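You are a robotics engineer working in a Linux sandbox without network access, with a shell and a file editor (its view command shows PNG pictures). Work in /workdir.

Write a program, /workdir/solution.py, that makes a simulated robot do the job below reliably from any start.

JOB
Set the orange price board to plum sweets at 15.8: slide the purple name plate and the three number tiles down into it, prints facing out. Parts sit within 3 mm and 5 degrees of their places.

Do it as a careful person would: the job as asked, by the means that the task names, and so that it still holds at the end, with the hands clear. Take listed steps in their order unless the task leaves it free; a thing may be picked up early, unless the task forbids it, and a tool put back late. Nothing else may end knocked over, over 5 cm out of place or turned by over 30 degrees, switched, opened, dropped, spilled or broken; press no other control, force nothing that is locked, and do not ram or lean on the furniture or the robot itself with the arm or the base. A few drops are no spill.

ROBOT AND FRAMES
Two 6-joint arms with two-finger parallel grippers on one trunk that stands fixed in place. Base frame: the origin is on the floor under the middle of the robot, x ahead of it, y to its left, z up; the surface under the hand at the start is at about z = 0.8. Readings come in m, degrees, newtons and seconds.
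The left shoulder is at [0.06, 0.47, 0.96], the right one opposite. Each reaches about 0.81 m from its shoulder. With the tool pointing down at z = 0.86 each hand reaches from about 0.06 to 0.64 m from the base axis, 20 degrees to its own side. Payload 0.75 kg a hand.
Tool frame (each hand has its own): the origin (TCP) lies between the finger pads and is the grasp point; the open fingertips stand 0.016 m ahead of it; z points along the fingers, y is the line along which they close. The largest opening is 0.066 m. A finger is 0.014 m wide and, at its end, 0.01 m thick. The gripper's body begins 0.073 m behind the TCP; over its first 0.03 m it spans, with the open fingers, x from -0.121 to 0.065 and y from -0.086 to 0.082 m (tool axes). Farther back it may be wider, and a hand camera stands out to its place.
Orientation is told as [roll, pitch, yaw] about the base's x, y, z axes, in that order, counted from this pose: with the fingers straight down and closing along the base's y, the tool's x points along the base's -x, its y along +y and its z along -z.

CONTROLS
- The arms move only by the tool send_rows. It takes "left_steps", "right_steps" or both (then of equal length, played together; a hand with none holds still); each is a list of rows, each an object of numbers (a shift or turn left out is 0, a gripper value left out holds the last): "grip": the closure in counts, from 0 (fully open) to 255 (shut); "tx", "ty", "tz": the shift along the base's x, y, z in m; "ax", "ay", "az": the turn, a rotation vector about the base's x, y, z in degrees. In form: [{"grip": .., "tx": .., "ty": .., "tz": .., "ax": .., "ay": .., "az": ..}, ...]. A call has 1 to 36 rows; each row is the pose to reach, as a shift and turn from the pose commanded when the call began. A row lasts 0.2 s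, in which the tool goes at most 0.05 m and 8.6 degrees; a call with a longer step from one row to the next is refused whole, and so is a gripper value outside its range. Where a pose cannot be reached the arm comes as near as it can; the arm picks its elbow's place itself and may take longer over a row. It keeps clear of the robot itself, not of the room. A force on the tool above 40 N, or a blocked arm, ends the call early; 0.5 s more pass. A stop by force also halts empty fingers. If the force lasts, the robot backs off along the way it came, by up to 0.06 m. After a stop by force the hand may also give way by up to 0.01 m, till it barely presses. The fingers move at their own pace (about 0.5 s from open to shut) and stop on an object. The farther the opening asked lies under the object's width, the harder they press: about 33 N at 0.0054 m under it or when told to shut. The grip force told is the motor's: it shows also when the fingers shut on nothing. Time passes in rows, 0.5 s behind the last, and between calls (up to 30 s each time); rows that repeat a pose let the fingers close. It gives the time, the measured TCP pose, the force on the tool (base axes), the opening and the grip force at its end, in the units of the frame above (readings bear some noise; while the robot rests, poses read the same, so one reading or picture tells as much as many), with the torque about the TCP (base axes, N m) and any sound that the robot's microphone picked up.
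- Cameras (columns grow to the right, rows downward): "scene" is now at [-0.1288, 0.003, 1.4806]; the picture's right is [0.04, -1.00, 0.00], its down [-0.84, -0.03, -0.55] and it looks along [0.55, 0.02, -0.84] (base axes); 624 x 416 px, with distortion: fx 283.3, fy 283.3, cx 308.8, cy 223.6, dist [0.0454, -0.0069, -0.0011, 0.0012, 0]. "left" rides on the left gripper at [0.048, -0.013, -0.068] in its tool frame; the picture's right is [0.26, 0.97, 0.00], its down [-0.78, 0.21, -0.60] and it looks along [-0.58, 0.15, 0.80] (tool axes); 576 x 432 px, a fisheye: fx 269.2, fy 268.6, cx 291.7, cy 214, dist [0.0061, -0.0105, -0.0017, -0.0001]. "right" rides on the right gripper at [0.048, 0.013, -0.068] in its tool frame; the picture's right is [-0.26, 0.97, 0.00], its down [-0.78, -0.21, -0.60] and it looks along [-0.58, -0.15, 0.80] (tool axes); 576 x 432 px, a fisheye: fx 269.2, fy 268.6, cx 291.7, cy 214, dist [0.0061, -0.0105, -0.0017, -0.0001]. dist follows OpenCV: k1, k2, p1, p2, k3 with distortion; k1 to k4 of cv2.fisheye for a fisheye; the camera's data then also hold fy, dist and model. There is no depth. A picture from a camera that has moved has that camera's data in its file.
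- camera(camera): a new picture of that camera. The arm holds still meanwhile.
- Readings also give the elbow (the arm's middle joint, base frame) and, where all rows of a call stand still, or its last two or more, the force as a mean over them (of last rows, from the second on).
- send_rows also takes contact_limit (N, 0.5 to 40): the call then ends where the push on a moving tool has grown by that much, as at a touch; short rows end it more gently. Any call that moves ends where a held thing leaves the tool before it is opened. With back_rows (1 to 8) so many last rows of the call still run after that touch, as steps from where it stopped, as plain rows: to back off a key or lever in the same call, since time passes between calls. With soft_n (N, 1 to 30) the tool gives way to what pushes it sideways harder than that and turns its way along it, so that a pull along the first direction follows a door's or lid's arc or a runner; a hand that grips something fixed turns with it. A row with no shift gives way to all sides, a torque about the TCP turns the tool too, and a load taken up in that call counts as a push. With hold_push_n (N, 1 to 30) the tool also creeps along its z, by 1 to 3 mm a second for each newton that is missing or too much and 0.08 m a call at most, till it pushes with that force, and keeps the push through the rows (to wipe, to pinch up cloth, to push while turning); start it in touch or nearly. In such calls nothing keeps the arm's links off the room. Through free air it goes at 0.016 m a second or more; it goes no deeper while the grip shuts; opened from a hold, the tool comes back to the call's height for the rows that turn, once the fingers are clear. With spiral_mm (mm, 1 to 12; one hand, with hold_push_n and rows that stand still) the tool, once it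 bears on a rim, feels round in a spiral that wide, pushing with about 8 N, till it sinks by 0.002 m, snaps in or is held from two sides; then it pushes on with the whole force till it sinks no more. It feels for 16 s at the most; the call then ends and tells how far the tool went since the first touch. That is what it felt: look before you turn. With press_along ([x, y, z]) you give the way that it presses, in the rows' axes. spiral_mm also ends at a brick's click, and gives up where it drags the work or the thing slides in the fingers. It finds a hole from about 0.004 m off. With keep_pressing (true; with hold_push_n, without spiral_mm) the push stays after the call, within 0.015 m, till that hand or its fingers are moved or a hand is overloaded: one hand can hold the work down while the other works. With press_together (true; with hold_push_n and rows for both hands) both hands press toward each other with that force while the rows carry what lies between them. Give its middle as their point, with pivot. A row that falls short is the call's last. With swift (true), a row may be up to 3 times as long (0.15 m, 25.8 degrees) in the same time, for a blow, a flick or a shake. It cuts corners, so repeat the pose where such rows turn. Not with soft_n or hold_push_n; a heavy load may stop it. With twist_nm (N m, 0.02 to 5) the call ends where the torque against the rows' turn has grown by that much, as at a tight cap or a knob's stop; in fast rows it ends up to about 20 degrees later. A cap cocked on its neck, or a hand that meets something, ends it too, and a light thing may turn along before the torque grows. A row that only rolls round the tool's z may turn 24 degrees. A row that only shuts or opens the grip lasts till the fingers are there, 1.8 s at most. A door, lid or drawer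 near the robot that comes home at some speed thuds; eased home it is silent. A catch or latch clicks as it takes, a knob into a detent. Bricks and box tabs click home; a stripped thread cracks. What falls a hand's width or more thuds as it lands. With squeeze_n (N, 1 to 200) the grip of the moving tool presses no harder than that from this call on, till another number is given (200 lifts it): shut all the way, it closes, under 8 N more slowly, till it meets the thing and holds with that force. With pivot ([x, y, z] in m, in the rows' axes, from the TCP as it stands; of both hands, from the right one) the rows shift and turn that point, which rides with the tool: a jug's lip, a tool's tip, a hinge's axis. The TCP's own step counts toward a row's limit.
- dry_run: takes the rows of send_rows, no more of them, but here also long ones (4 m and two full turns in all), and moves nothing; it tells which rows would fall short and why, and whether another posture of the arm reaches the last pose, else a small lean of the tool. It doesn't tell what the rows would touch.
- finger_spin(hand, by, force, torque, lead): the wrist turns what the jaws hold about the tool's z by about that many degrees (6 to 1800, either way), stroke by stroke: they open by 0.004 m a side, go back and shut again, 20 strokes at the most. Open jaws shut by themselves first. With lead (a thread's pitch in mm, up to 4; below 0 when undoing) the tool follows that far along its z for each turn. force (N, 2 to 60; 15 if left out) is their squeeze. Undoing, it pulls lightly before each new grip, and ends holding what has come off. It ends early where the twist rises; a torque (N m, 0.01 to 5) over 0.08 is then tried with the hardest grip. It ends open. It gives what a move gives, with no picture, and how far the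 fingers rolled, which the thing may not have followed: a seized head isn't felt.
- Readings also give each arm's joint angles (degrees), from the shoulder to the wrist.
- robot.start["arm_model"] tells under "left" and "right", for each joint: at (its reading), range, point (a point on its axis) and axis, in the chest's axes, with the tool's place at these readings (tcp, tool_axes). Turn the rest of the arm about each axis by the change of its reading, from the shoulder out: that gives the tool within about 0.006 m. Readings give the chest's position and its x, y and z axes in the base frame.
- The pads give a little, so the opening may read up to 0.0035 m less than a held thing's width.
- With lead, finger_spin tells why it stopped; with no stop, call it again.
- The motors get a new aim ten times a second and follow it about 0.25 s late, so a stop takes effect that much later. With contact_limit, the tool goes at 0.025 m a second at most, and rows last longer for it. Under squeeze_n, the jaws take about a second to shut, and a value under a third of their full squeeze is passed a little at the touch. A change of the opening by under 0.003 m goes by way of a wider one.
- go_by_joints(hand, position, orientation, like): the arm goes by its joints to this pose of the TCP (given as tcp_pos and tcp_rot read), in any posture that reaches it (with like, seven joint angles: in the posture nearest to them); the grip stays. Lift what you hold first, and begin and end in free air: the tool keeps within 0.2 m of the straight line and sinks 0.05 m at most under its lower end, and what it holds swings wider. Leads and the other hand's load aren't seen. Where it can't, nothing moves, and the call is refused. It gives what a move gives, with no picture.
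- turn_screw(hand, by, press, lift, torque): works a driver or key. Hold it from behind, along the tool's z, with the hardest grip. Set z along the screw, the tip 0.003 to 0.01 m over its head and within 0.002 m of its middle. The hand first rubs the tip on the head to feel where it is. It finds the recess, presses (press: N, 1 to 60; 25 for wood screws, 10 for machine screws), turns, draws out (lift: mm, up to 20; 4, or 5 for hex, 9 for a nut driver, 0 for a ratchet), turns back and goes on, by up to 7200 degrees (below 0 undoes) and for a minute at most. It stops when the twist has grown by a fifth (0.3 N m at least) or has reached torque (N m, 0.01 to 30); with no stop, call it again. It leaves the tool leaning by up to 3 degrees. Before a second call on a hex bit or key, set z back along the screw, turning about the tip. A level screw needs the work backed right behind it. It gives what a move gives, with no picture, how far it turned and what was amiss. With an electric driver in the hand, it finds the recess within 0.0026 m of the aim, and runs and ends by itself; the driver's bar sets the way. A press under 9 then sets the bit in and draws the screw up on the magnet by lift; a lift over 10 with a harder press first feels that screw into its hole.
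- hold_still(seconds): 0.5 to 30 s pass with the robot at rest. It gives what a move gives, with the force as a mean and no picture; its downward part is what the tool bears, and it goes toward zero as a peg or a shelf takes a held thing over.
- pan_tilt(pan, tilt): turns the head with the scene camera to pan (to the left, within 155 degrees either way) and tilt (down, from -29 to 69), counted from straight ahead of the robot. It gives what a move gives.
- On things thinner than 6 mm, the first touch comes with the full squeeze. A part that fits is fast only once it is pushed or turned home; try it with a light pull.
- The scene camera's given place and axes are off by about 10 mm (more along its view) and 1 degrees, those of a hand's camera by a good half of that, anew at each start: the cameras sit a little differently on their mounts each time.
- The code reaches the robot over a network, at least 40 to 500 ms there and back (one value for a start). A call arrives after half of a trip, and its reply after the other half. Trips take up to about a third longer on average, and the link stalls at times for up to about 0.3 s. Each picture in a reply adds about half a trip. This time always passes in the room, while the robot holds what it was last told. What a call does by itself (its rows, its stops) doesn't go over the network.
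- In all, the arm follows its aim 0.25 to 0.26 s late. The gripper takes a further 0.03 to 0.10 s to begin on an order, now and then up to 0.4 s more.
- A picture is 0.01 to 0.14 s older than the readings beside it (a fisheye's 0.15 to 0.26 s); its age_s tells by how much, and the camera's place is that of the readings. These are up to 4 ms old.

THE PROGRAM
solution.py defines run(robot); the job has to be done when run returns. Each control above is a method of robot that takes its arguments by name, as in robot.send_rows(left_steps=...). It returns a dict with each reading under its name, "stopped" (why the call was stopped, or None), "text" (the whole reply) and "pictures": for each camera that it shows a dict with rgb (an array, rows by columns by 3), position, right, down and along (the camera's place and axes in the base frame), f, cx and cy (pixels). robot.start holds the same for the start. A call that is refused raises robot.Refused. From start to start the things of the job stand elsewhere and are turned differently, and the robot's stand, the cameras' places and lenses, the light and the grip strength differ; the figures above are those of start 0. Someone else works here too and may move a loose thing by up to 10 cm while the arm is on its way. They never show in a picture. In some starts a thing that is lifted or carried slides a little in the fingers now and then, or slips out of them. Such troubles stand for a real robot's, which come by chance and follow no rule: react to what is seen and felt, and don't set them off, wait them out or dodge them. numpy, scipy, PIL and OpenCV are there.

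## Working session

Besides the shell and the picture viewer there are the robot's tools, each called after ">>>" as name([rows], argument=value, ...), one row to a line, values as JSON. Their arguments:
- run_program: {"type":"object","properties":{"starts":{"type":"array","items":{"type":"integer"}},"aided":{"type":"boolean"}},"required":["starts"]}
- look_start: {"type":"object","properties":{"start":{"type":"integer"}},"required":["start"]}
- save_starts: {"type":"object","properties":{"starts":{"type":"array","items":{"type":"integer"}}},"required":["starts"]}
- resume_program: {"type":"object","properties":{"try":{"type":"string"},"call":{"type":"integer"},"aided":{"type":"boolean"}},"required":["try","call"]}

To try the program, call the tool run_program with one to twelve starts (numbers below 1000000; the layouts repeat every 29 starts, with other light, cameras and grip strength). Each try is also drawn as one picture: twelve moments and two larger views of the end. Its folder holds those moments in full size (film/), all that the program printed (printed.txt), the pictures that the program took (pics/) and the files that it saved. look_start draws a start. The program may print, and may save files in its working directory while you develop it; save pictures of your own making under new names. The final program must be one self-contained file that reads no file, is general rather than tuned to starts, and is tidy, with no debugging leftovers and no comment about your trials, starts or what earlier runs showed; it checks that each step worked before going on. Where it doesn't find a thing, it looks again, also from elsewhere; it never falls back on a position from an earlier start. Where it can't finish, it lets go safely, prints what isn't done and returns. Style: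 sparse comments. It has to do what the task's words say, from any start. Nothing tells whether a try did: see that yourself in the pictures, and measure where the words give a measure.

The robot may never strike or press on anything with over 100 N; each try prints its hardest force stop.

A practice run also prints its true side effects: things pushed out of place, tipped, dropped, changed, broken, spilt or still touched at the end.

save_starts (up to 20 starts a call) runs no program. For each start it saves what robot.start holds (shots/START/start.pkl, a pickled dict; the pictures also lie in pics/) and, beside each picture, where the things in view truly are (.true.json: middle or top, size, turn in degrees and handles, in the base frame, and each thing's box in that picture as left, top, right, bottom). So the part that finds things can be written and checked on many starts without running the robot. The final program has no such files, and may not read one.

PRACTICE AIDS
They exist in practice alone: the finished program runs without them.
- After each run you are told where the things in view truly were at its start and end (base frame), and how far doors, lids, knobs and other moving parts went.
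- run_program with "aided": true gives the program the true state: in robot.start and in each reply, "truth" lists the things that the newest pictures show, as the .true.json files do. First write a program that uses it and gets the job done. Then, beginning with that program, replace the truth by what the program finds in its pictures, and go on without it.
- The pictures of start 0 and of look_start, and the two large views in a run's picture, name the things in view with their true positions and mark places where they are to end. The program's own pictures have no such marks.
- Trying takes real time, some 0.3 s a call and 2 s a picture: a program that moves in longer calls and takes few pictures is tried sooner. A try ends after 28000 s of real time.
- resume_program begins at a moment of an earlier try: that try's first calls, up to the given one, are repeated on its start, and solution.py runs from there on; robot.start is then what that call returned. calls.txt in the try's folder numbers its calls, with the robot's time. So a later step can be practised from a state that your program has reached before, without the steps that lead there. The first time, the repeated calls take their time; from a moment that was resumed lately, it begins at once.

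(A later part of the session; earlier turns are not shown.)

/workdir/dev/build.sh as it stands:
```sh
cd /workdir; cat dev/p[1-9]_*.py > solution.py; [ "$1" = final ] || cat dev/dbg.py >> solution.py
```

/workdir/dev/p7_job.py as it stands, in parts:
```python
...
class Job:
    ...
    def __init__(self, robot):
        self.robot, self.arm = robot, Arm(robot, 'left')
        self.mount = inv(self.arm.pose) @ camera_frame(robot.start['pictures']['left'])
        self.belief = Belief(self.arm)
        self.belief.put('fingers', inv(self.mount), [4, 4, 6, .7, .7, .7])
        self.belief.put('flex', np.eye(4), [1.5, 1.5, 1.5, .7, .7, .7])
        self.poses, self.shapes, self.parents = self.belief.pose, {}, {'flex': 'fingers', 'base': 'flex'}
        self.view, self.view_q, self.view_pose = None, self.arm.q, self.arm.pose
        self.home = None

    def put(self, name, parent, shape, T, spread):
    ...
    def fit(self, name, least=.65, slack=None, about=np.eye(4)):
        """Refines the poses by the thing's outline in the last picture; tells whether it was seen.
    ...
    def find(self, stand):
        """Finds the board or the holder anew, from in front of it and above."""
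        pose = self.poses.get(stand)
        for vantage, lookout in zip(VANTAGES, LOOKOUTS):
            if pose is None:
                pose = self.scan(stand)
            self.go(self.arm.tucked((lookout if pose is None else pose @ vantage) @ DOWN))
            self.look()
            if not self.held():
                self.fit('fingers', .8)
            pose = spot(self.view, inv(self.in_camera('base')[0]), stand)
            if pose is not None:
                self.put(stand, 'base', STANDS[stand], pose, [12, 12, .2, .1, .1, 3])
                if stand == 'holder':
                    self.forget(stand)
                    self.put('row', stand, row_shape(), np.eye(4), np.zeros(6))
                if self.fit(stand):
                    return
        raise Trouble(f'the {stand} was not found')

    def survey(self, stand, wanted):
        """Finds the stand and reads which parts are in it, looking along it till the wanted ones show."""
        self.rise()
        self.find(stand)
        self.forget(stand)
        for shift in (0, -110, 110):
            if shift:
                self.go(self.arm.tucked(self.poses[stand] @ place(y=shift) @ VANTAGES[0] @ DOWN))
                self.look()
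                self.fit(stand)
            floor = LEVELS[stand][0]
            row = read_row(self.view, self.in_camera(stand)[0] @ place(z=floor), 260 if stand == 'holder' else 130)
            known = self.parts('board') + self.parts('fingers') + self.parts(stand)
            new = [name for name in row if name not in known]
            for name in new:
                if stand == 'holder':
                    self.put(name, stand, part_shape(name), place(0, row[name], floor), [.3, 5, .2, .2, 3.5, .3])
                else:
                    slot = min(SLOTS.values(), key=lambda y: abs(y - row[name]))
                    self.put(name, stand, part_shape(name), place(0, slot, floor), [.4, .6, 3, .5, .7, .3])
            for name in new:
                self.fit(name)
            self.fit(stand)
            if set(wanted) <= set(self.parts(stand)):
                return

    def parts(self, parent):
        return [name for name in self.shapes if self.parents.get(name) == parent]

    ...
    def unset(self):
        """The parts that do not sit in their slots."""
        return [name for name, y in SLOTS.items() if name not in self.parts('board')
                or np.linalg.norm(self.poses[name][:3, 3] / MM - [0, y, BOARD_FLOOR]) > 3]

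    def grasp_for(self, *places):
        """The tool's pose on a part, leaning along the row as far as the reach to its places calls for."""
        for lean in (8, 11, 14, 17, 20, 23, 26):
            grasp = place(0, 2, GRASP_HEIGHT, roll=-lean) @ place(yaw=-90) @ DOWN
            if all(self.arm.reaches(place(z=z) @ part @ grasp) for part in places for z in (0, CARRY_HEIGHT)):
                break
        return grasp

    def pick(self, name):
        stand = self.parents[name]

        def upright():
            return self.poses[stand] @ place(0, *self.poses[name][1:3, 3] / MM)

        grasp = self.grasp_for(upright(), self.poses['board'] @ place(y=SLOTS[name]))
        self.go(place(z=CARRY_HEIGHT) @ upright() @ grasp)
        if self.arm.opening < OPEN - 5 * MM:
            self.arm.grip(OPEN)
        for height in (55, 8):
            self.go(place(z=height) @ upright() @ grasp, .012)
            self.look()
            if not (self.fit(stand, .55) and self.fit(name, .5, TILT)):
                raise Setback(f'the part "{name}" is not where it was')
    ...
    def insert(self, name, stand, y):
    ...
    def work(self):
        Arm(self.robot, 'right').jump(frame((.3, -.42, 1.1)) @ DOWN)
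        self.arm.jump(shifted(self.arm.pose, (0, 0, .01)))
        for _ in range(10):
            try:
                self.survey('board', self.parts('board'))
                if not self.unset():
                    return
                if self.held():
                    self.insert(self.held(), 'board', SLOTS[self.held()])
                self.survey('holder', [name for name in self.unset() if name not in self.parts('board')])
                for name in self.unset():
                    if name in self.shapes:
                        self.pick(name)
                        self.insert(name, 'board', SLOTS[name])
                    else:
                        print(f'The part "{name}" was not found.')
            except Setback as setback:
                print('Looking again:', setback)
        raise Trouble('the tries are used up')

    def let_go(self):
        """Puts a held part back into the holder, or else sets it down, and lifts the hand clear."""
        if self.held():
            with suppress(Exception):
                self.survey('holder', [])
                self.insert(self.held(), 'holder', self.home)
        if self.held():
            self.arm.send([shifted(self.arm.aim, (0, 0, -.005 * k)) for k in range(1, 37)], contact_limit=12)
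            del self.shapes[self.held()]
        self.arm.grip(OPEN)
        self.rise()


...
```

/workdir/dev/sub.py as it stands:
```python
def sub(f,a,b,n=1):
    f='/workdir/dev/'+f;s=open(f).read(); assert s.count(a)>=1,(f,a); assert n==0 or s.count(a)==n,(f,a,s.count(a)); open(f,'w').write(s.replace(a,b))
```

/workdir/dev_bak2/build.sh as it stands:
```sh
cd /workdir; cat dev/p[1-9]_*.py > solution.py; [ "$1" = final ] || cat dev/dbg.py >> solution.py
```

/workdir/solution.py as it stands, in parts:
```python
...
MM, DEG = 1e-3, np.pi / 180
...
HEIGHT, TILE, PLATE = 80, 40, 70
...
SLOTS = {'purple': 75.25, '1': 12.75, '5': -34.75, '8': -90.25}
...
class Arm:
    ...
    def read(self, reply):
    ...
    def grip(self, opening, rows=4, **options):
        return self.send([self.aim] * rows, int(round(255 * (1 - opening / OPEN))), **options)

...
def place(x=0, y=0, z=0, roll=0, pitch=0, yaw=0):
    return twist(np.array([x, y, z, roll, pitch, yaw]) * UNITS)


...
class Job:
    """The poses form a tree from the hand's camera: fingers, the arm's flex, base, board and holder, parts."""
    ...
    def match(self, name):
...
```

```bash
cd /workdir; cp /tmp/final_v1.py solution.py; grep -E 'FIT (purple|1|5|8) ' runs/030_start322/dbg.txt | grep -E ' 7[0-9]\.[0-9] -|6[0-9]\.[0-9] -| NO ' | cut -c1-150; sed -n 24,46p runs/030_start322/dbg.txt | cut -c1-150; python3 - <<'EOF'
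import glob,re
# held-part pose history in every logged run
out=[]
for f in sorted(glob.glob('/workdir/runs/0[123]*/dbg.txt')):
    if int(f.split('/')[-2][:3])<16: continue
    held={}
    for l in open(f):
        m=re.match(r'(\d+) FIT (\S+) (ok|NO) .*pose \[([^\]]*)\]',l)
        if m and m[2] in('purple','1','5','8'):
            p=[float(x) for x in m[4].split()]
            if p[2]>40: held.setdefault(m[2],[]).append(p)
    for k,v in held.items():
        z=[p[2] for p in v];r=[p[3] for p in v];y=[p[1] for p in v]
        if min(z)<73 or max(z)>77.5 or max(r)-min(r)>1.2 or max(y)-min(y)>1.5: print(f.split('/')[-2],k,z,r,y)
EOF
```

```text
8 FIT 5 NO q 0.62 - n 41 v [0.2 -4.2 -0.4 0.1 2.4 0.1] chi 1.1 sd [0.8 1.0 1.4 0.4 0.6 0.3] pose [0.0 -202.5 5.0 0.0 0.0 0.0] 
20 FIT purple ok q 0.81 (0.83) n 130 v [-0.7 -0.8 0.3 -0.1 0.3 -0.1] chi 0.7 sd [0.1 0.4 0.9 0.3 0.1 0.3] pose [0.3 2.4 74.4 -7.9 -0.3 0.0] 
23 FIT purple ok q 0.81 (0.78) n 150 v [0.1 -0.1 -0.1 -0.0 -0.0 0.1] chi 0.6 sd [0.1 0.3 0.7 0.2 0.1 0.2] pose [0.2 2.4 74.6 -7.8 -0.3 -0.0] 
25 FIT purple ok q 0.81 (0.82) n 148 v [-0.0 0.0 -0.0 0.0 0.0 -0.0] chi 0.4 sd [0.1 0.3 0.6 0.2 0.1 0.2] pose [0.2 2.4 74.6 -7.9 -0.3 -0.0] 
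56 FIT 1 ok q 0.88 - n 86 v [-0.6 -1.8 0.1 -0.7 0.3 -0.1] chi 1.0 sd [0.1 0.4 1.0 0.4 0.2 0.4] pose [0.2 2.3 75.8 -7.4 -0.3 0.1] 
59 FIT 1 ok q 0.78 (0.78) n 72 v [-0.0 -0.0 -0.0 -0.0 0.0 0.1] chi 0.3 sd [0.1 0.4 1.0 0.3 0.2 0.3] pose [0.2 2.3 75.8 -7.4 -0.3 0.0] 
61 FIT 1 ok q 0.80 (0.81) n 85 v [-0.0 -0.0 -0.0 -0.0 0.0 -0.0] chi 0.4 sd [0.1 0.4 1.0 0.3 0.1 0.3] pose [0.2 2.3 75.8 -7.4 -0.4 0.1] 
127 FIT 8 ok q 0.65 (0.65) n 81 v [-0.3 -1.1 -0.0 -0.5 0.1 0.6] chi 0.9 sd [0.2 0.5 1.0 0.4 0.2 0.5] pose [0.1 1.5 75.3 -7.6 -0.1 -0.6] 
130 FIT 8 ok q 0.69 SLID0.62 n 81 v [-0.2 0.1 0.0 0.1 0.1 -0.1] chi 0.5 sd [0.2 0.5 1.6 0.5 0.2 0.4] pose [0.2 1.5 75.3 -7.6 -0.2 -0.5] 
132 FIT 8 ok q 0.76 (0.76) n 86 v [-0.1 0.0 0.1 -0.0 0.0 -0.1] chi 0.3 sd [0.2 0.4 1.5 0.4 0.2 0.4] pose [0.2 1.4 75.2 -7.6 -0.2 -0.4] 
137 FIT 8 ok q 0.74 (0.74) n 89 v [-0.0 0.0 0.1 -0.0 0.0 0.0] chi 0.2 sd [0.1 0.4 1.4 0.4 0.2 0.3] pose [0.2 1.4 75.1 -7.5 -0.2 -0.4] 
139 FIT 8 ok q 0.78 (0.78) n 87 v [-0.0 0.0 0.0 -0.0 -0.0 -0.1] chi 0.2 sd [0.1 0.4 1.4 0.4 0.2 0.3] pose [0.3 1.4 75.1 -7.5 -0.2 -0.4] 
13 FIT purple ok q 0.59 (0.59) n 159 v [-0.0 -0.1 -0.2 -0.0 0.1 0.1] chi 0.6 sd [0.2 0.6 0.4 0.3 0.2 0.1] pose [-0.0 -74.1 4.9 0.0 -3.9 0.1] 
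14 go [293.7 175.4 883.9] miss [-0.3 0.8 -0.8 0.4 0.0 -0.3] F [0.5 0.4 2.1] w 66.0
15 go [293.7 175.4 879.9] miss [0.6 -0.3 -0.3 -0.1 0.2 0.0] F [-0.3 -0.7 1.9] w 66.0
17 go [294.9 175.4 900.3] miss [-0.5 -0.9 -0.8 0.1 0.3 0.2] F [-0.7 0.5 -3.1] w 3.1
18 go [294.7 174.3 985.0] miss [-1.7 -0.2 -1.0 0.2 0.3 0.2] F [-0.9 0.7 -3.1] w 3.1
19 go [377.4 320.3 984.7] miss [-0.8 -1.0 1.3 0.1 0.0 0.1] F [-6.3 1.3 -3.2] w 3.1
20 FIT purple ok q 0.81 (0.83) n 130 v [-0.7 -0.8 0.3 -0.1 0.3 -0.1] chi 0.7 sd [0.1 0.4 0.9 0.3 0.1 0.3] pose [0.3 2.4 74.4 -7.9 -0.3 0.0] 
20 FIT board ok q 0.99 - n 142 v [-4.9 -2.5 0.7 -0.1 -0.1 0.3] chi 1.7 sd [0.2 0.5 0.9 0.5 0.3 0.2] pose [394.8 239.9 800.0 0.0 -0.0 -2.8] E [0.5 -0.4
21 go [398.8 317.4 984.5] miss [-0.6 0.6 -0.9 0.2 0.2 -0.2] F [-5.1 0.7 -1.4] w 3.1
22 go [398.8 317.4 966.5] miss [1.5 0.4 0.5 0.1 -0.1 -0.1] F [0.9 -0.6 3.0] w 3.1
23 FIT purple ok q 0.81 (0.78) n 150 v [0.1 -0.1 -0.1 -0.0 -0.0 0.1] chi 0.6 sd [0.1 0.3 0.7 0.2 0.1 0.2] pose [0.2 2.4 74.6 -7.8 -0.3 -0.0] 
23 FIT board ok q 0.91 - n 138 v [-0.0 0.4 -0.2 0.1 -0.2 0.0] chi 0.8 sd [0.2 0.4 0.7 0.4 0.2 0.1] pose [394.2 240.0 800.0 0.0 -0.0 -2.7] E [0.6 -0.4 
24 go [398.0 317.5 952.6] miss [0.1 0.9 -1.0 -0.1 -0.1 0.1] F [1.1 -0.9 1.9] w 3.1
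25 FIT purple ok q 0.81 (0.82) n 148 v [-0.0 0.0 -0.0 0.0 0.0 -0.0] chi 0.4 sd [0.1 0.3 0.6 0.2 0.1 0.2] pose [0.2 2.4 74.6 -7.9 -0.3 -0.0] 
25 FIT board ok q 0.96 - n 125 v [-0.2 0.1 -0.1 0.1 -0.1 -0.0] chi 0.7 sd [0.2 0.3 0.6 0.3 0.2 0.1] pose [394.0 240.1 800.0 0.0 -0.0 -2.6] E [0.6 -0.4
26 go [397.8 317.6 948.6] miss [0.4 0.7 -0.4 -0.1 -0.1 0.6] F [1.4 0.5 2.6] w 3.1
27 go [397.8 317.6 945.6] miss [-0.2 0.2 -0.1 0.1 0.0 0.1] F [1.3 -0.3 2.0] w 3.1
28 go [397.8 317.6 943.1] miss [-0.1 -0.2 -0.3 -0.0 -0.1 -0.3] F [0.4 -1.1 1.9] w 3.1
29 go [397.8 317.6 939.6] miss [0.3 -0.4 0.2 -0.0 -0.2 -0.1] F [1.3 0.6 2.6] w 3.1
30 go [397.8 317.6 936.6] miss [0.2 -0.3 0.1 0.0 -0.1 -0.0] F [-0.2 -0.3 2.5] w 3.1
31 go [397.8 317.6 932.6] miss [-0.1 -0.3 0.0 -0.1 -0.2 0.2] F [0.9 -0.9 2.6] w 3.1
32 go [397.8 317.6 926.6] miss [-0.0 -0.3 -0.2 -0.0 -0.1 0.3] F [0.0 0.0 2.2] w 3.1
33 go [397.8 317.6 918.6] miss [0.3 -0.2 -0.7 -0.1 -0.2 0.5] F [0.0 -1.6 2.9] w 3.1
016_start14 purple [76.6, 76.5, 76.4, 76.4, 76.7, 77.0, 76.4, 76.8, 76.7] [-7.6, -7.5, -7.3, -7.2, -6.0, -6.1, -6.5, -6.5, -6.3] [0.3, 0.2, 0.1, 0.1, -0.6, -0.5, -0.2, 0.0, 0.1]
016_start14 1 [75.1, 75.1, 75.1, 74.9, 74.9, 75.2, 75.5, 75.5, 75.7, 75.8, 75.9, 76.0, 77.3, 77.5] [-8.2, -8.3, -8.2, -8.1, -7.9, -11.6, -12.1, -12.2, -12.3, -12.4, -12.5, -12.7, -16.5, -16.6] [0.8, 0.8, 0.8, 1.6, 1.7, 1.6, 1.7, 1.8, 1.9, 1.9, 2.0, 2.0, 2.5, 2.6]
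016_start15 purple [67.5, 66.4, 66.0, 65.9, 65.7] [-6.1, -5.8, -5.7, -5.7, -5.7] [1.4, 1.1, 1.0, 1.0, 0.9]
016_start16 purple [68.0, 67.5, 67.3] [-6.7, -6.5, -6.4] [1.8, 1.7, 1.7]
016_start18 purple [74.3, 73.9, 73.6, 73.2, 72.9] [-7.9, -7.7, -7.6, -7.5, -7.4] [2.5, 2.4, 2.3, 2.2, 2.1]
016_start19 purple [69.6, 69.2, 69.1] [-6.8, -6.7, -6.7] [0.7, 0.7, 0.6]
019_start14 purple [70.2, 69.6, 69.3, 68.9, 68.7, 68.6, 68.4] [-8.1, -7.8, -7.6, -7.4, -7.3, -7.3, -7.3] [0.4, 0.3, 0.2, 0.2, 0.1, 0.1, 0.1]
019_start14 1 [75.4, 75.4, 78.8] [-8.4, -8.5, -6.8] [0.8, 0.7, 0.5]
019_start200 5 [77.4, 77.5, 77.7] [-14.2, -14.2, -14.2] [1.6, 1.8, 1.9]
019_start239 purple [69.8, 68.0, 67.4] [-7.0, -6.5, -6.4] [1.0, 0.5, 0.3]
019_start239 5 [79.8, 79.9, 80.0] [-14.1, -13.8, -13.7] [0.5, 0.6, 0.8]
021_start23 5 [75.2, 77.7, 77.9] [-7.1, -6.9, -7.0] [1.6, 1.7, 1.8]
021_start27 purple [74.4, 73.7, 73.2, 72.9, 72.6, 72.4, 72.2] [-7.6, -7.5, -7.3, -7.3, -7.2, -7.2, -7.2] [2.3, 2.1, 2.0, 1.9, 1.8, 1.7, 1.7]
021_start27 5 [78.1, 78.2, 78.4, 78.5, 78.7] [-7.8, -7.8, -7.8, -7.8, -7.8] [-1.9, -1.9, -1.8, -1.8, -1.7]
021_start28 purple [72.5, 72.2, 71.9] [-7.9, -7.8, -7.7] [2.3, 2.3, 2.2]
021_start28 5 [72.6, 72.6, 72.7, 72.8, 72.8] [-13.9, -13.9, -13.9, -13.9, -13.9] [2.1, 2.2, 2.3, 2.4, 2.4]
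021_start29 purple [73.6, 73.0, 72.7] [-7.4, -7.3, -7.2] [1.2, 1.0, 0.9]
021_start30 purple [74.6, 74.1, 73.6, 73.2, 72.7] [-7.8, -7.6, -7.6, -7.5, -7.4] [2.5, 2.4, 2.2, 2.1, 1.9]
022_start28 purple [73.8, 73.5, 73.3, 73.1, 73.0, 72.9, 72.9] [-7.9, -7.9, -7.8, -7.8, -7.8, -7.7, -7.7] [2.7, 2.6, 2.6, 2.6, 2.5, 2.5, 2.5]
022_start28 5 [77.0, 77.1, 77.3, 77.4, 77.4, 77.6, 77.6] [-16.9, -17.0, -17.0, -17.0, -17.1, -17.1, -17.1] [1.9, 2.1, 2.2, 2.3, 2.4, 2.5, 2.5]
030_start322 5 [82.5, 82.7, 83.2] [-5.7, -5.7, -5.9] [-0.7, -0.7, -0.5]
```

```bash
cd /workdir; cp /tmp/final_v1.py solution.py; cat >> solution.py <<'EOF'


_run = run
_go = Job.go
state = {'n': 0}
def _go2(self, T, *a, **k):
    if self.held() == '1' and state['n'] < 3:
        state['n'] += 1
        if state['n'] == 3:
            _go(self, T, *a, **k)
            self.arm.grip(.02); self.arm.grip(0)
            print('TEST: let the tile fall')
    return _go(self, T, *a, **k)
Job.go = _go2
EOF
```

```text
(no output)
```

>>> resume_program(try="runs/025_start322", call=33)

```text
start 322: the program ran to its end; ended at 540 s after 169 calls; force stops 0; side effects: none; picture: runs/031_start322/film.png
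truly, at the start (base frame, m): purple name plate middle [0.292, 0.18, 0.845], turned -90.0 degrees; number one tile middle [0.296, 0.253, 0.845], turned -90.0 degrees; number five tile middle [0.297, 0.049, 0.845], turned -90.0 degrees; number eight tile middle [0.296, 0.369, 0.845], turned -90.0 degrees; green name plate middle [0.291, 0.442, 0.845], turned -90.0 degrees; number three tile middle [0.296, 0.311, 0.845], turned -90.0 degrees; green sweet middle [0.543, -0.303, 0.844], turned 0.0 degrees; green sweet middle [0.496, -0.3, 0.817], turned -1.0 degrees; green sweet middle [0.524, -0.3, 0.83], turned 168.0 degrees; green sweet middle [0.522, -0.302, 0.816], turned 17.0 degrees; green sweet middle [0.497, -0.259, 0.842], turned -11.0 degrees; green sweet middle [0.555, -0.26, 0.856], turned -175.0 degrees; green sweet middle [0.549, -0.247, 0.865], turned 102.0 degrees; green sweet middle [0.531, -0.254, 0.837], turned -29.0 degrees; green sweet middle [0.584, -0.274, 0.86], turned 130.0 degrees; green sweet middle [0.501, -0.216, 0.857], turned -176.0 degrees
truly, at the end (base frame, m): purple name plate middle [0.395, 0.325, 0.854], turned -90.0 degrees; number one tile middle [0.335, 0.263, 0.817], turned -91.0 degrees; number five tile middle [0.395, 0.215, 0.854], turned -90.0 degrees; number eight tile middle [0.395, 0.16, 0.854], turned -90.0 degrees; number three tile middle [0.296, 0.311, 0.845], turned -90.0 degrees; tile holder middle [0.292, 0.253, 0.808], turned -90.0 degrees; green name plate middle [0.288, 0.442, 0.845], turned -90.0 degrees; price board middle [0.395, 0.25, 0.833], turned -90.0 degrees; number two tile middle [0.296, 0.107, 0.845], turned -90.0 degrees; green tub lid middle [0.53, 0.08, 0.864], turned -90.0 degrees;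 sweet scoop middle [0.6, 0.215, 0.821], turned 2.0 degrees; green sweet middle [0.497, -0.259, 0.842], turned -11.0 degrees; green sweet middle [0.496, -0.3, 0.817], turned -1.0 degrees; tub with the green lid middle [0.53, 0.08, 0.833], turned -90.0 degrees; tongs middle [0.626, 0.34, 0.815], turned 0.0 degrees; green sweet middle [0.524, -0.3, 0.83], turned 168.0 degrees
truly, parts that move: spray bottle trigger turns from 0 (shut) to 20 (open) degrees: -0 at the start, -0 to -0 on the way, -0 at the end; top drawer slides from 0 (shut) to 695 (open) mm: 0 at the start, 0 to 0 on the way, 0 at the end
TEST: let the tile fall
Looking again: the part "1" slipped out
The part "1" was not found.
The part "1" was not found.
The part "1" was not found.
The part "1" was not found.
The part "1" was not found.
The part "1" was not found.
The part "1" was not found.
The part "1" was not found.
The part "1" was not found.
Not done: the tries are used up. Parts not known to sit in the board: 1.
```

```bash
cd /workdir; cp /tmp/final_v1.py solution.py
```

```text
(no output)
```

View /workdir/runs/031_start322/film.png

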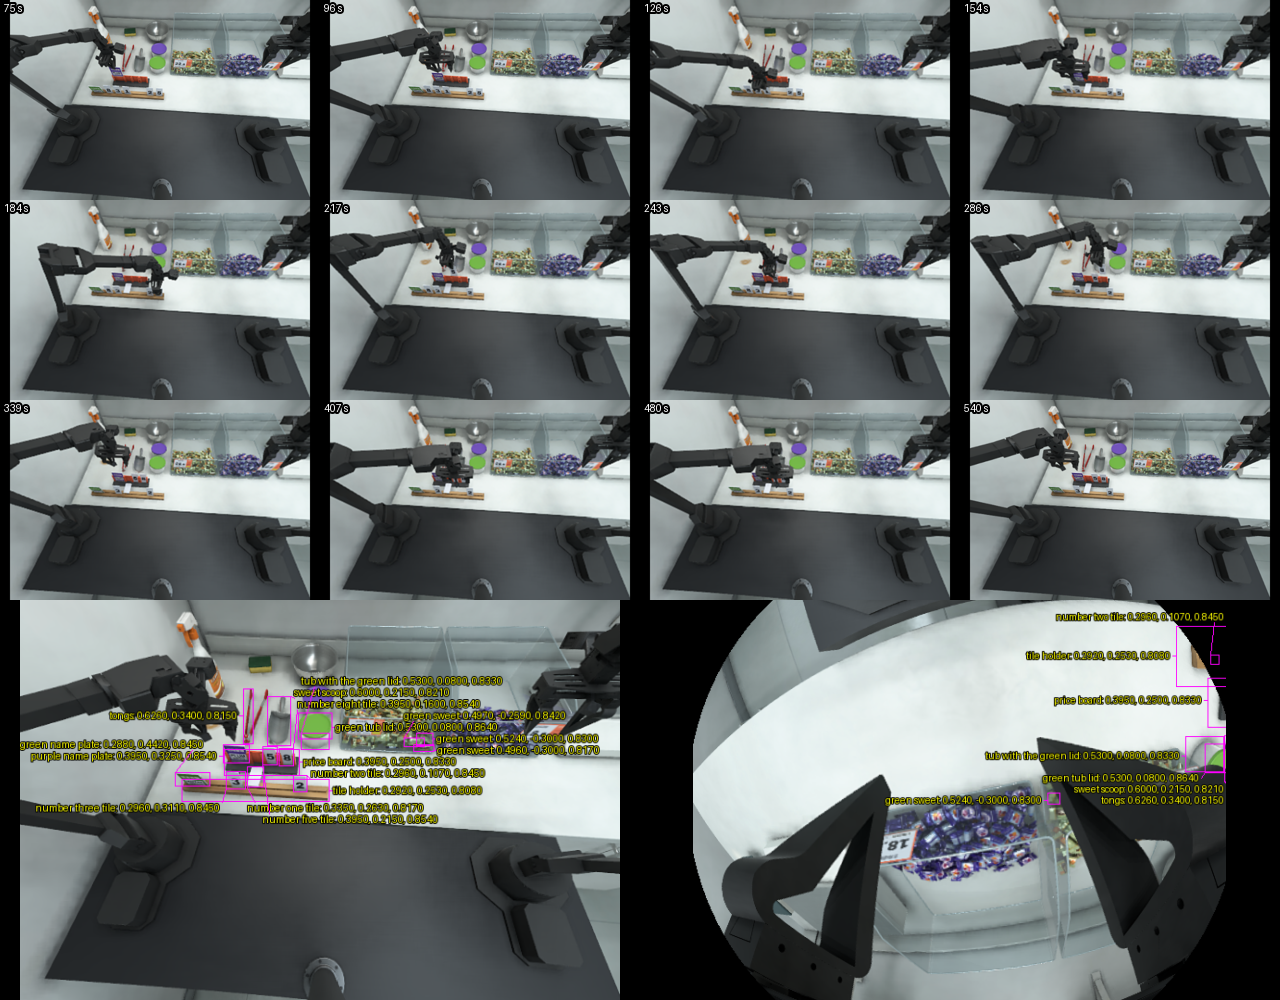

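```bash
cd /workdir; cp /tmp/final_v1.py solution.py; cat >> solution.py <<'EOF'


_pick = Job.pick
moves = {'1': place(25, 70, yaw=4), '5': place(0, 58), '8': place(0, -58)}
def _pick2(self, name):
    if name in moves:
        self.poses['holder'] = self.poses['holder'] @ moves.pop(name)
        print('TEST: holder believed elsewhere for', name)
    return _pick(self, name)
Job.pick = _pick2
_fit = Job.fit
def _fit2(self, name, *a, **k):
    s = self.match(name)[0] if name == 'holder' else None
    ok = _fit(self, name, *a, **k)
    if s is not None: print('holder', round(s, 2), ok, end='; ')
    return ok
Job.fit = _fit2
EOF
cp solution.py /tmp/test_moved.py
```

```text
(no output)
```

>>> resume_program(try="runs/025_start322", call=33)

```text
start 322: the program ran to its end; ended at 801 s after 265 calls; force stops 0; side effects: none; picture: runs/032_start322/film.png
truly, at the start (base frame, m): purple name plate middle [0.292, 0.18, 0.845], turned -90.0 degrees; number one tile middle [0.296, 0.253, 0.845], turned -90.0 degrees; number five tile middle [0.297, 0.049, 0.845], turned -90.0 degrees; number eight tile middle [0.296, 0.369, 0.845], turned -90.0 degrees; green name plate middle [0.291, 0.442, 0.845], turned -90.0 degrees; number three tile middle [0.296, 0.311, 0.845], turned -90.0 degrees; green sweet middle [0.543, -0.303, 0.844], turned 0.0 degrees; green sweet middle [0.496, -0.3, 0.817], turned -1.0 degrees; green sweet middle [0.524, -0.3, 0.83], turned 168.0 degrees; green sweet middle [0.522, -0.302, 0.816], turned 17.0 degrees; green sweet middle [0.497, -0.259, 0.842], turned -11.0 degrees; green sweet middle [0.555, -0.26, 0.856], turned -175.0 degrees; green sweet middle [0.549, -0.247, 0.865], turned 102.0 degrees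; green sweet middle [0.531, -0.254, 0.837], turned -29.0 degrees; green sweet middle [0.584, -0.274, 0.86], turned 130.0 degrees; green sweet middle [0.501, -0.216, 0.857], turned -176.0 degrees
truly, at the end (base frame, m): purple name plate middle [0.395, 0.325, 0.854], turned -90.0 degrees; number one tile middle [0.395, 0.262, 0.854], turned -90.0 degrees; number five tile middle [0.292, 0.05, 0.845], turned -91.0 degrees; number eight tile middle [0.395, 0.16, 0.854], turned -90.0 degrees; number two tile middle [0.395, 0.215, 0.854], turned -90.0 degrees; tile holder middle [0.293, 0.253, 0.808], turned -90.0 degrees; price board middle [0.395, 0.25, 0.833], turned -90.0 degrees; green tub lid middle [0.53, 0.08, 0.864], turned -90.0 degrees; number three tile middle [0.297, 0.311, 0.845], turned -90.0 degrees; green sweet middle [0.521, -0.036, 0.839], turned 54.0 degrees; tub with the green lid middle [0.53, 0.08, 0.833], turned -90.0 degrees; green sweet middle [0.522, -0.054, 0.837], turned 171.0 degrees; green sweet middle [0.5, -0.087, 0.825], turned -1.0 degrees; green sweet middle [0.508, -0.109, 0.851], turned -124.0 degrees; green sweet middle [0.52, -0.058, 0.818], turned 98.0 degrees; green sweet middle [0.498, -0.145, 0.853], turned -168.0 degrees
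truly, parts that move: spray bottle trigger turns from 0 (shut) to 20 (open) degrees: -0 at the start, -0 to -0 on the way, -0 at the end; top drawer slides from 0 (shut) to 695 (open) mm: 0 at the start, 0 to 0 on the way, 0 at the end
holder 0.95 True; holder 0.97 True; TEST: holder believed elsewhere for 1
holder 0.0 False; Looking again: the part "1" is not where it was
holder 0.94 True; holder 0.96 True; holder 1.0 True; holder 1.0 True; TEST: holder believed elsewhere for 5
holder 0.81 True; holder 0.83 True; TEST: holder believed elsewhere for 8
holder 1.0 True; holder 1.0 True; holder 0.97 True; holder 0.98 True; holder 0.98 True; holder 1.0 True; Looking again: the hand was stopped: it met something below
Looking again: the hand was stopped: it met something below
Looking again: the hand was stopped: it met something below
Looking again: the hand was stopped: it met something below
Looking again: the hand was stopped: it met something below
Looking again: the hand was stopped: it met something below
Looking again: the hand was stopped: it met something below
Looking again: the hand was stopped: it met something below
Not done: the tries are used up. Parts not known to sit in the board: 5.
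holder 0.97 True; holder 0.98 True; holder 1.0 True; holder 1.0 True; holder 1.0 True; holder 1.0 True; holder 1.0 True; holder 1.0 True; holder 1.0 True; holder 1.0 True;
```

```bash
cd /workdir; cp /tmp/final_v1.py solution.py
```

```text
(no output)
```

```bash
cd /workdir; python3 - <<'EOF'
exec(open('/workdir/dev/sub.py').read())
f='p7_job.py'
sub(f,"        self.home = None\n","        self.homes = {}\n")
sub(f,'''            for name in new:
                self.fit(name)
            self.fit(stand)
''','''            for name in new:
                self.fit(name)
                if stand == 'holder':
                    self.homes[name] = self.poses[name][1, 3] / MM
            self.fit(stand)
''')
sub(f,'''    def grasp_for(self, *places):
''','''    def blockers(self, name):
        """Other parts that stand in this part's slot."""
        return [other for other in self.parts('board')
                if other != name and abs(self.poses[other][1, 3] / MM - SLOTS[name]) < TILE / 2]

    def goal(self, name):
        """The stand that the part belongs in, and its place along it."""
        return ('board', SLOTS[name]) if name in SLOTS else ('holder', self.homes[name])

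    def grasp_for(self, *places):
''')
sub(f,'''        stand = self.parents[name]

        def upright():''','''        stand, (target, y) = self.parents[name], self.goal(name)

        def upright():''')
sub(f,"self.grasp_for(upright(), self.poses['board'] @ place(y=SLOTS[name]))","self.grasp_for(upright(), self.poses[target] @ place(y=y))")
sub(f,'''        if stand == 'holder':
            self.home = self.poses[name][1, 3] / MM
''','')
sub(f,'''                if self.held():
                    self.insert(self.held(), 'board', SLOTS[self.held()])
                self.survey('holder', [name for name in self.unset() if name not in self.parts('board')])
                for name in self.unset():
                    if name in self.shapes:
                        self.pick(name)
                        self.insert(name, 'board', SLOTS[name])
                    else:
                        print(f'The part "{name}" was not found.')
''','''                if self.held() in SLOTS:
                    self.insert(self.held(), *self.goal(self.held()))
                self.survey('holder', [name for name in self.unset() if name not in self.parts('board')])
                if self.held():
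                    self.insert(self.held(), *self.goal(self.held()))
                for name in self.unset():
                    if name not in self.shapes:
                        print(f'The part "{name}" was not found.')
                        continue
                    for part in self.blockers(name) + [name]:
                        self.pick(part)
                        self.insert(part, *self.goal(part))
''')
sub(f,"self.insert(self.held(), 'holder', self.home)","self.insert(self.held(), 'holder', self.homes[self.held()])")
EOF
sh dev/build.sh final; cp solution.py /tmp/final_v2.py; diff /tmp/final_v1.py /tmp/final_v2.py | head -90
cat >> solution.py <<'EOF'


_pick = Job.pick
moves = {'5': place(0, 58), '8': place(0, -58)}
def _pick2(self, name):
    if name in moves:
        self.poses['holder'] = self.poses['holder'] @ moves.pop(name)
        print('TEST: holder believed elsewhere for', name)
    print('pick', name, self.parents[name])
    return _pick(self, name)
Job.pick = _pick2
EOF
```

```text
608c608
<         self.home = None
---
>         self.homes = {}
724a725,726
>                 if stand == 'holder':
>                     self.homes[name] = self.poses[name][1, 3] / MM
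743a746,754
>     def blockers(self, name):
>         """Other parts that stand in this part's slot."""
>         return [other for other in self.parts('board')
>                 if other != name and abs(self.poses[other][1, 3] / MM - SLOTS[name]) < TILE / 2]
> 
>     def goal(self, name):
>         """The stand that the part belongs in, and its place along it."""
>         return ('board', SLOTS[name]) if name in SLOTS else ('holder', self.homes[name])
> 
753c764
<         stand = self.parents[name]
---
>         stand, (target, y) = self.parents[name], self.goal(name)
758c769
<         grasp = self.grasp_for(upright(), self.poses['board'] @ place(y=SLOTS[name]))
---
>         grasp = self.grasp_for(upright(), self.poses[target] @ place(y=y))
776,777d786
<         if stand == 'holder':
<             self.home = self.poses[name][1, 3] / MM
841,842c850,851
<                 if self.held():
<                     self.insert(self.held(), 'board', SLOTS[self.held()])
---
>                 if self.held() in SLOTS:
>                     self.insert(self.held(), *self.goal(self.held()))
843a853,854
>                 if self.held():
>                     self.insert(self.held(), *self.goal(self.held()))
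845,848c856
<                     if name in self.shapes:
<                         self.pick(name)
<                         self.insert(name, 'board', SLOTS[name])
<                     else:
---
>                     if name not in self.shapes:
849a858,861
>                         continue
>                     for part in self.blockers(name) + [name]:
>                         self.pick(part)
>                         self.insert(part, *self.goal(part))
859c871
<                 self.insert(self.held(), 'holder', self.home)
---
>                 self.insert(self.held(), 'holder', self.homes[self.held()])
```

>>> resume_program(try="runs/025_start322", call=33)

```text
start 322: the program ran to its end; ended at 545 s after 194 calls; force stops 0; side effects: none; picture: runs/033_start322/film.png
truly, at the start (base frame, m): purple name plate middle [0.292, 0.18, 0.845], turned -90.0 degrees; number one tile middle [0.296, 0.253, 0.845], turned -90.0 degrees; number five tile middle [0.297, 0.049, 0.845], turned -90.0 degrees; number eight tile middle [0.296, 0.369, 0.845], turned -90.0 degrees; green name plate middle [0.291, 0.442, 0.845], turned -90.0 degrees; number three tile middle [0.296, 0.311, 0.845], turned -90.0 degrees; green sweet middle [0.543, -0.303, 0.844], turned 0.0 degrees; green sweet middle [0.496, -0.3, 0.817], turned -1.0 degrees; green sweet middle [0.524, -0.3, 0.83], turned 168.0 degrees; green sweet middle [0.522, -0.302, 0.816], turned 17.0 degrees; green sweet middle [0.497, -0.259, 0.842], turned -11.0 degrees; green sweet middle [0.555, -0.26, 0.856], turned -175.0 degrees; green sweet middle [0.549, -0.247, 0.865], turned 102.0 degrees; green sweet middle [0.531, -0.254, 0.837], turned -29.0 degrees; green sweet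 middle [0.584, -0.274, 0.86], turned 130.0 degrees; green sweet middle [0.501, -0.216, 0.857], turned -176.0 degrees
truly, at the end (base frame, m): purple name plate middle [0.395, 0.325, 0.854], turned -90.0 degrees; number one tile middle [0.395, 0.262, 0.854], turned -90.0 degrees; number five tile middle [0.395, 0.215, 0.854], turned -90.0 degrees; number eight tile middle [0.395, 0.16, 0.854], turned -90.0 degrees; number three tile middle [0.295, 0.311, 0.845], turned -90.0 degrees; price board middle [0.395, 0.25, 0.833], turned -90.0 degrees; tile holder middle [0.291, 0.253, 0.808], turned -90.0 degrees; number two tile middle [0.291, 0.105, 0.845], turned -90.0 degrees; green name plate middle [0.288, 0.442, 0.845], turned -90.0 degrees; green tub lid middle [0.53, 0.08, 0.864], turned -90.0 degrees; tub with the green lid middle [0.53, 0.08, 0.833], turned -90.0 degrees; sweet scoop middle [0.6, 0.215, 0.821], turned 2.0 degrees; tongs middle [0.626, 0.34, 0.815], turned 0.0 degrees; green sweet middle [0.497, -0.259, 0.842], turned -11.0 degrees; green sweet middle [0.496, -0.3, 0.817], turned -1.0 degrees; green sweet middle [0.524, -0.3, 0.83], turned 168.0 degrees
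truly, parts that move: spray bottle trigger turns from 0 (shut) to 20 (open) degrees: -0 at the start, -0 to -0 on the way, -0 at the end; top drawer slides from 0 (shut) to 695 (open) mm: 0 at the start, 0 to 0 on the way, 0 at the end
pick 1 holder
TEST: holder believed elsewhere for 5
pick 5 holder
TEST: holder believed elsewhere for 8
pick 8 holder
pick 2 board
pick 5 holder
```

```bash
cd /workdir; cp /tmp/final_v2.py solution.py
```

```text
(no output)
```

```bash
cd /workdir; cmp solution.py /tmp/final_v2.py && echo same; grep -n -i -E 'TEST|dbg|pickle|open\(' solution.py; awk 'length>120' solution.py; cp solution.py dev/final_v2.txt
```

```text
same
```

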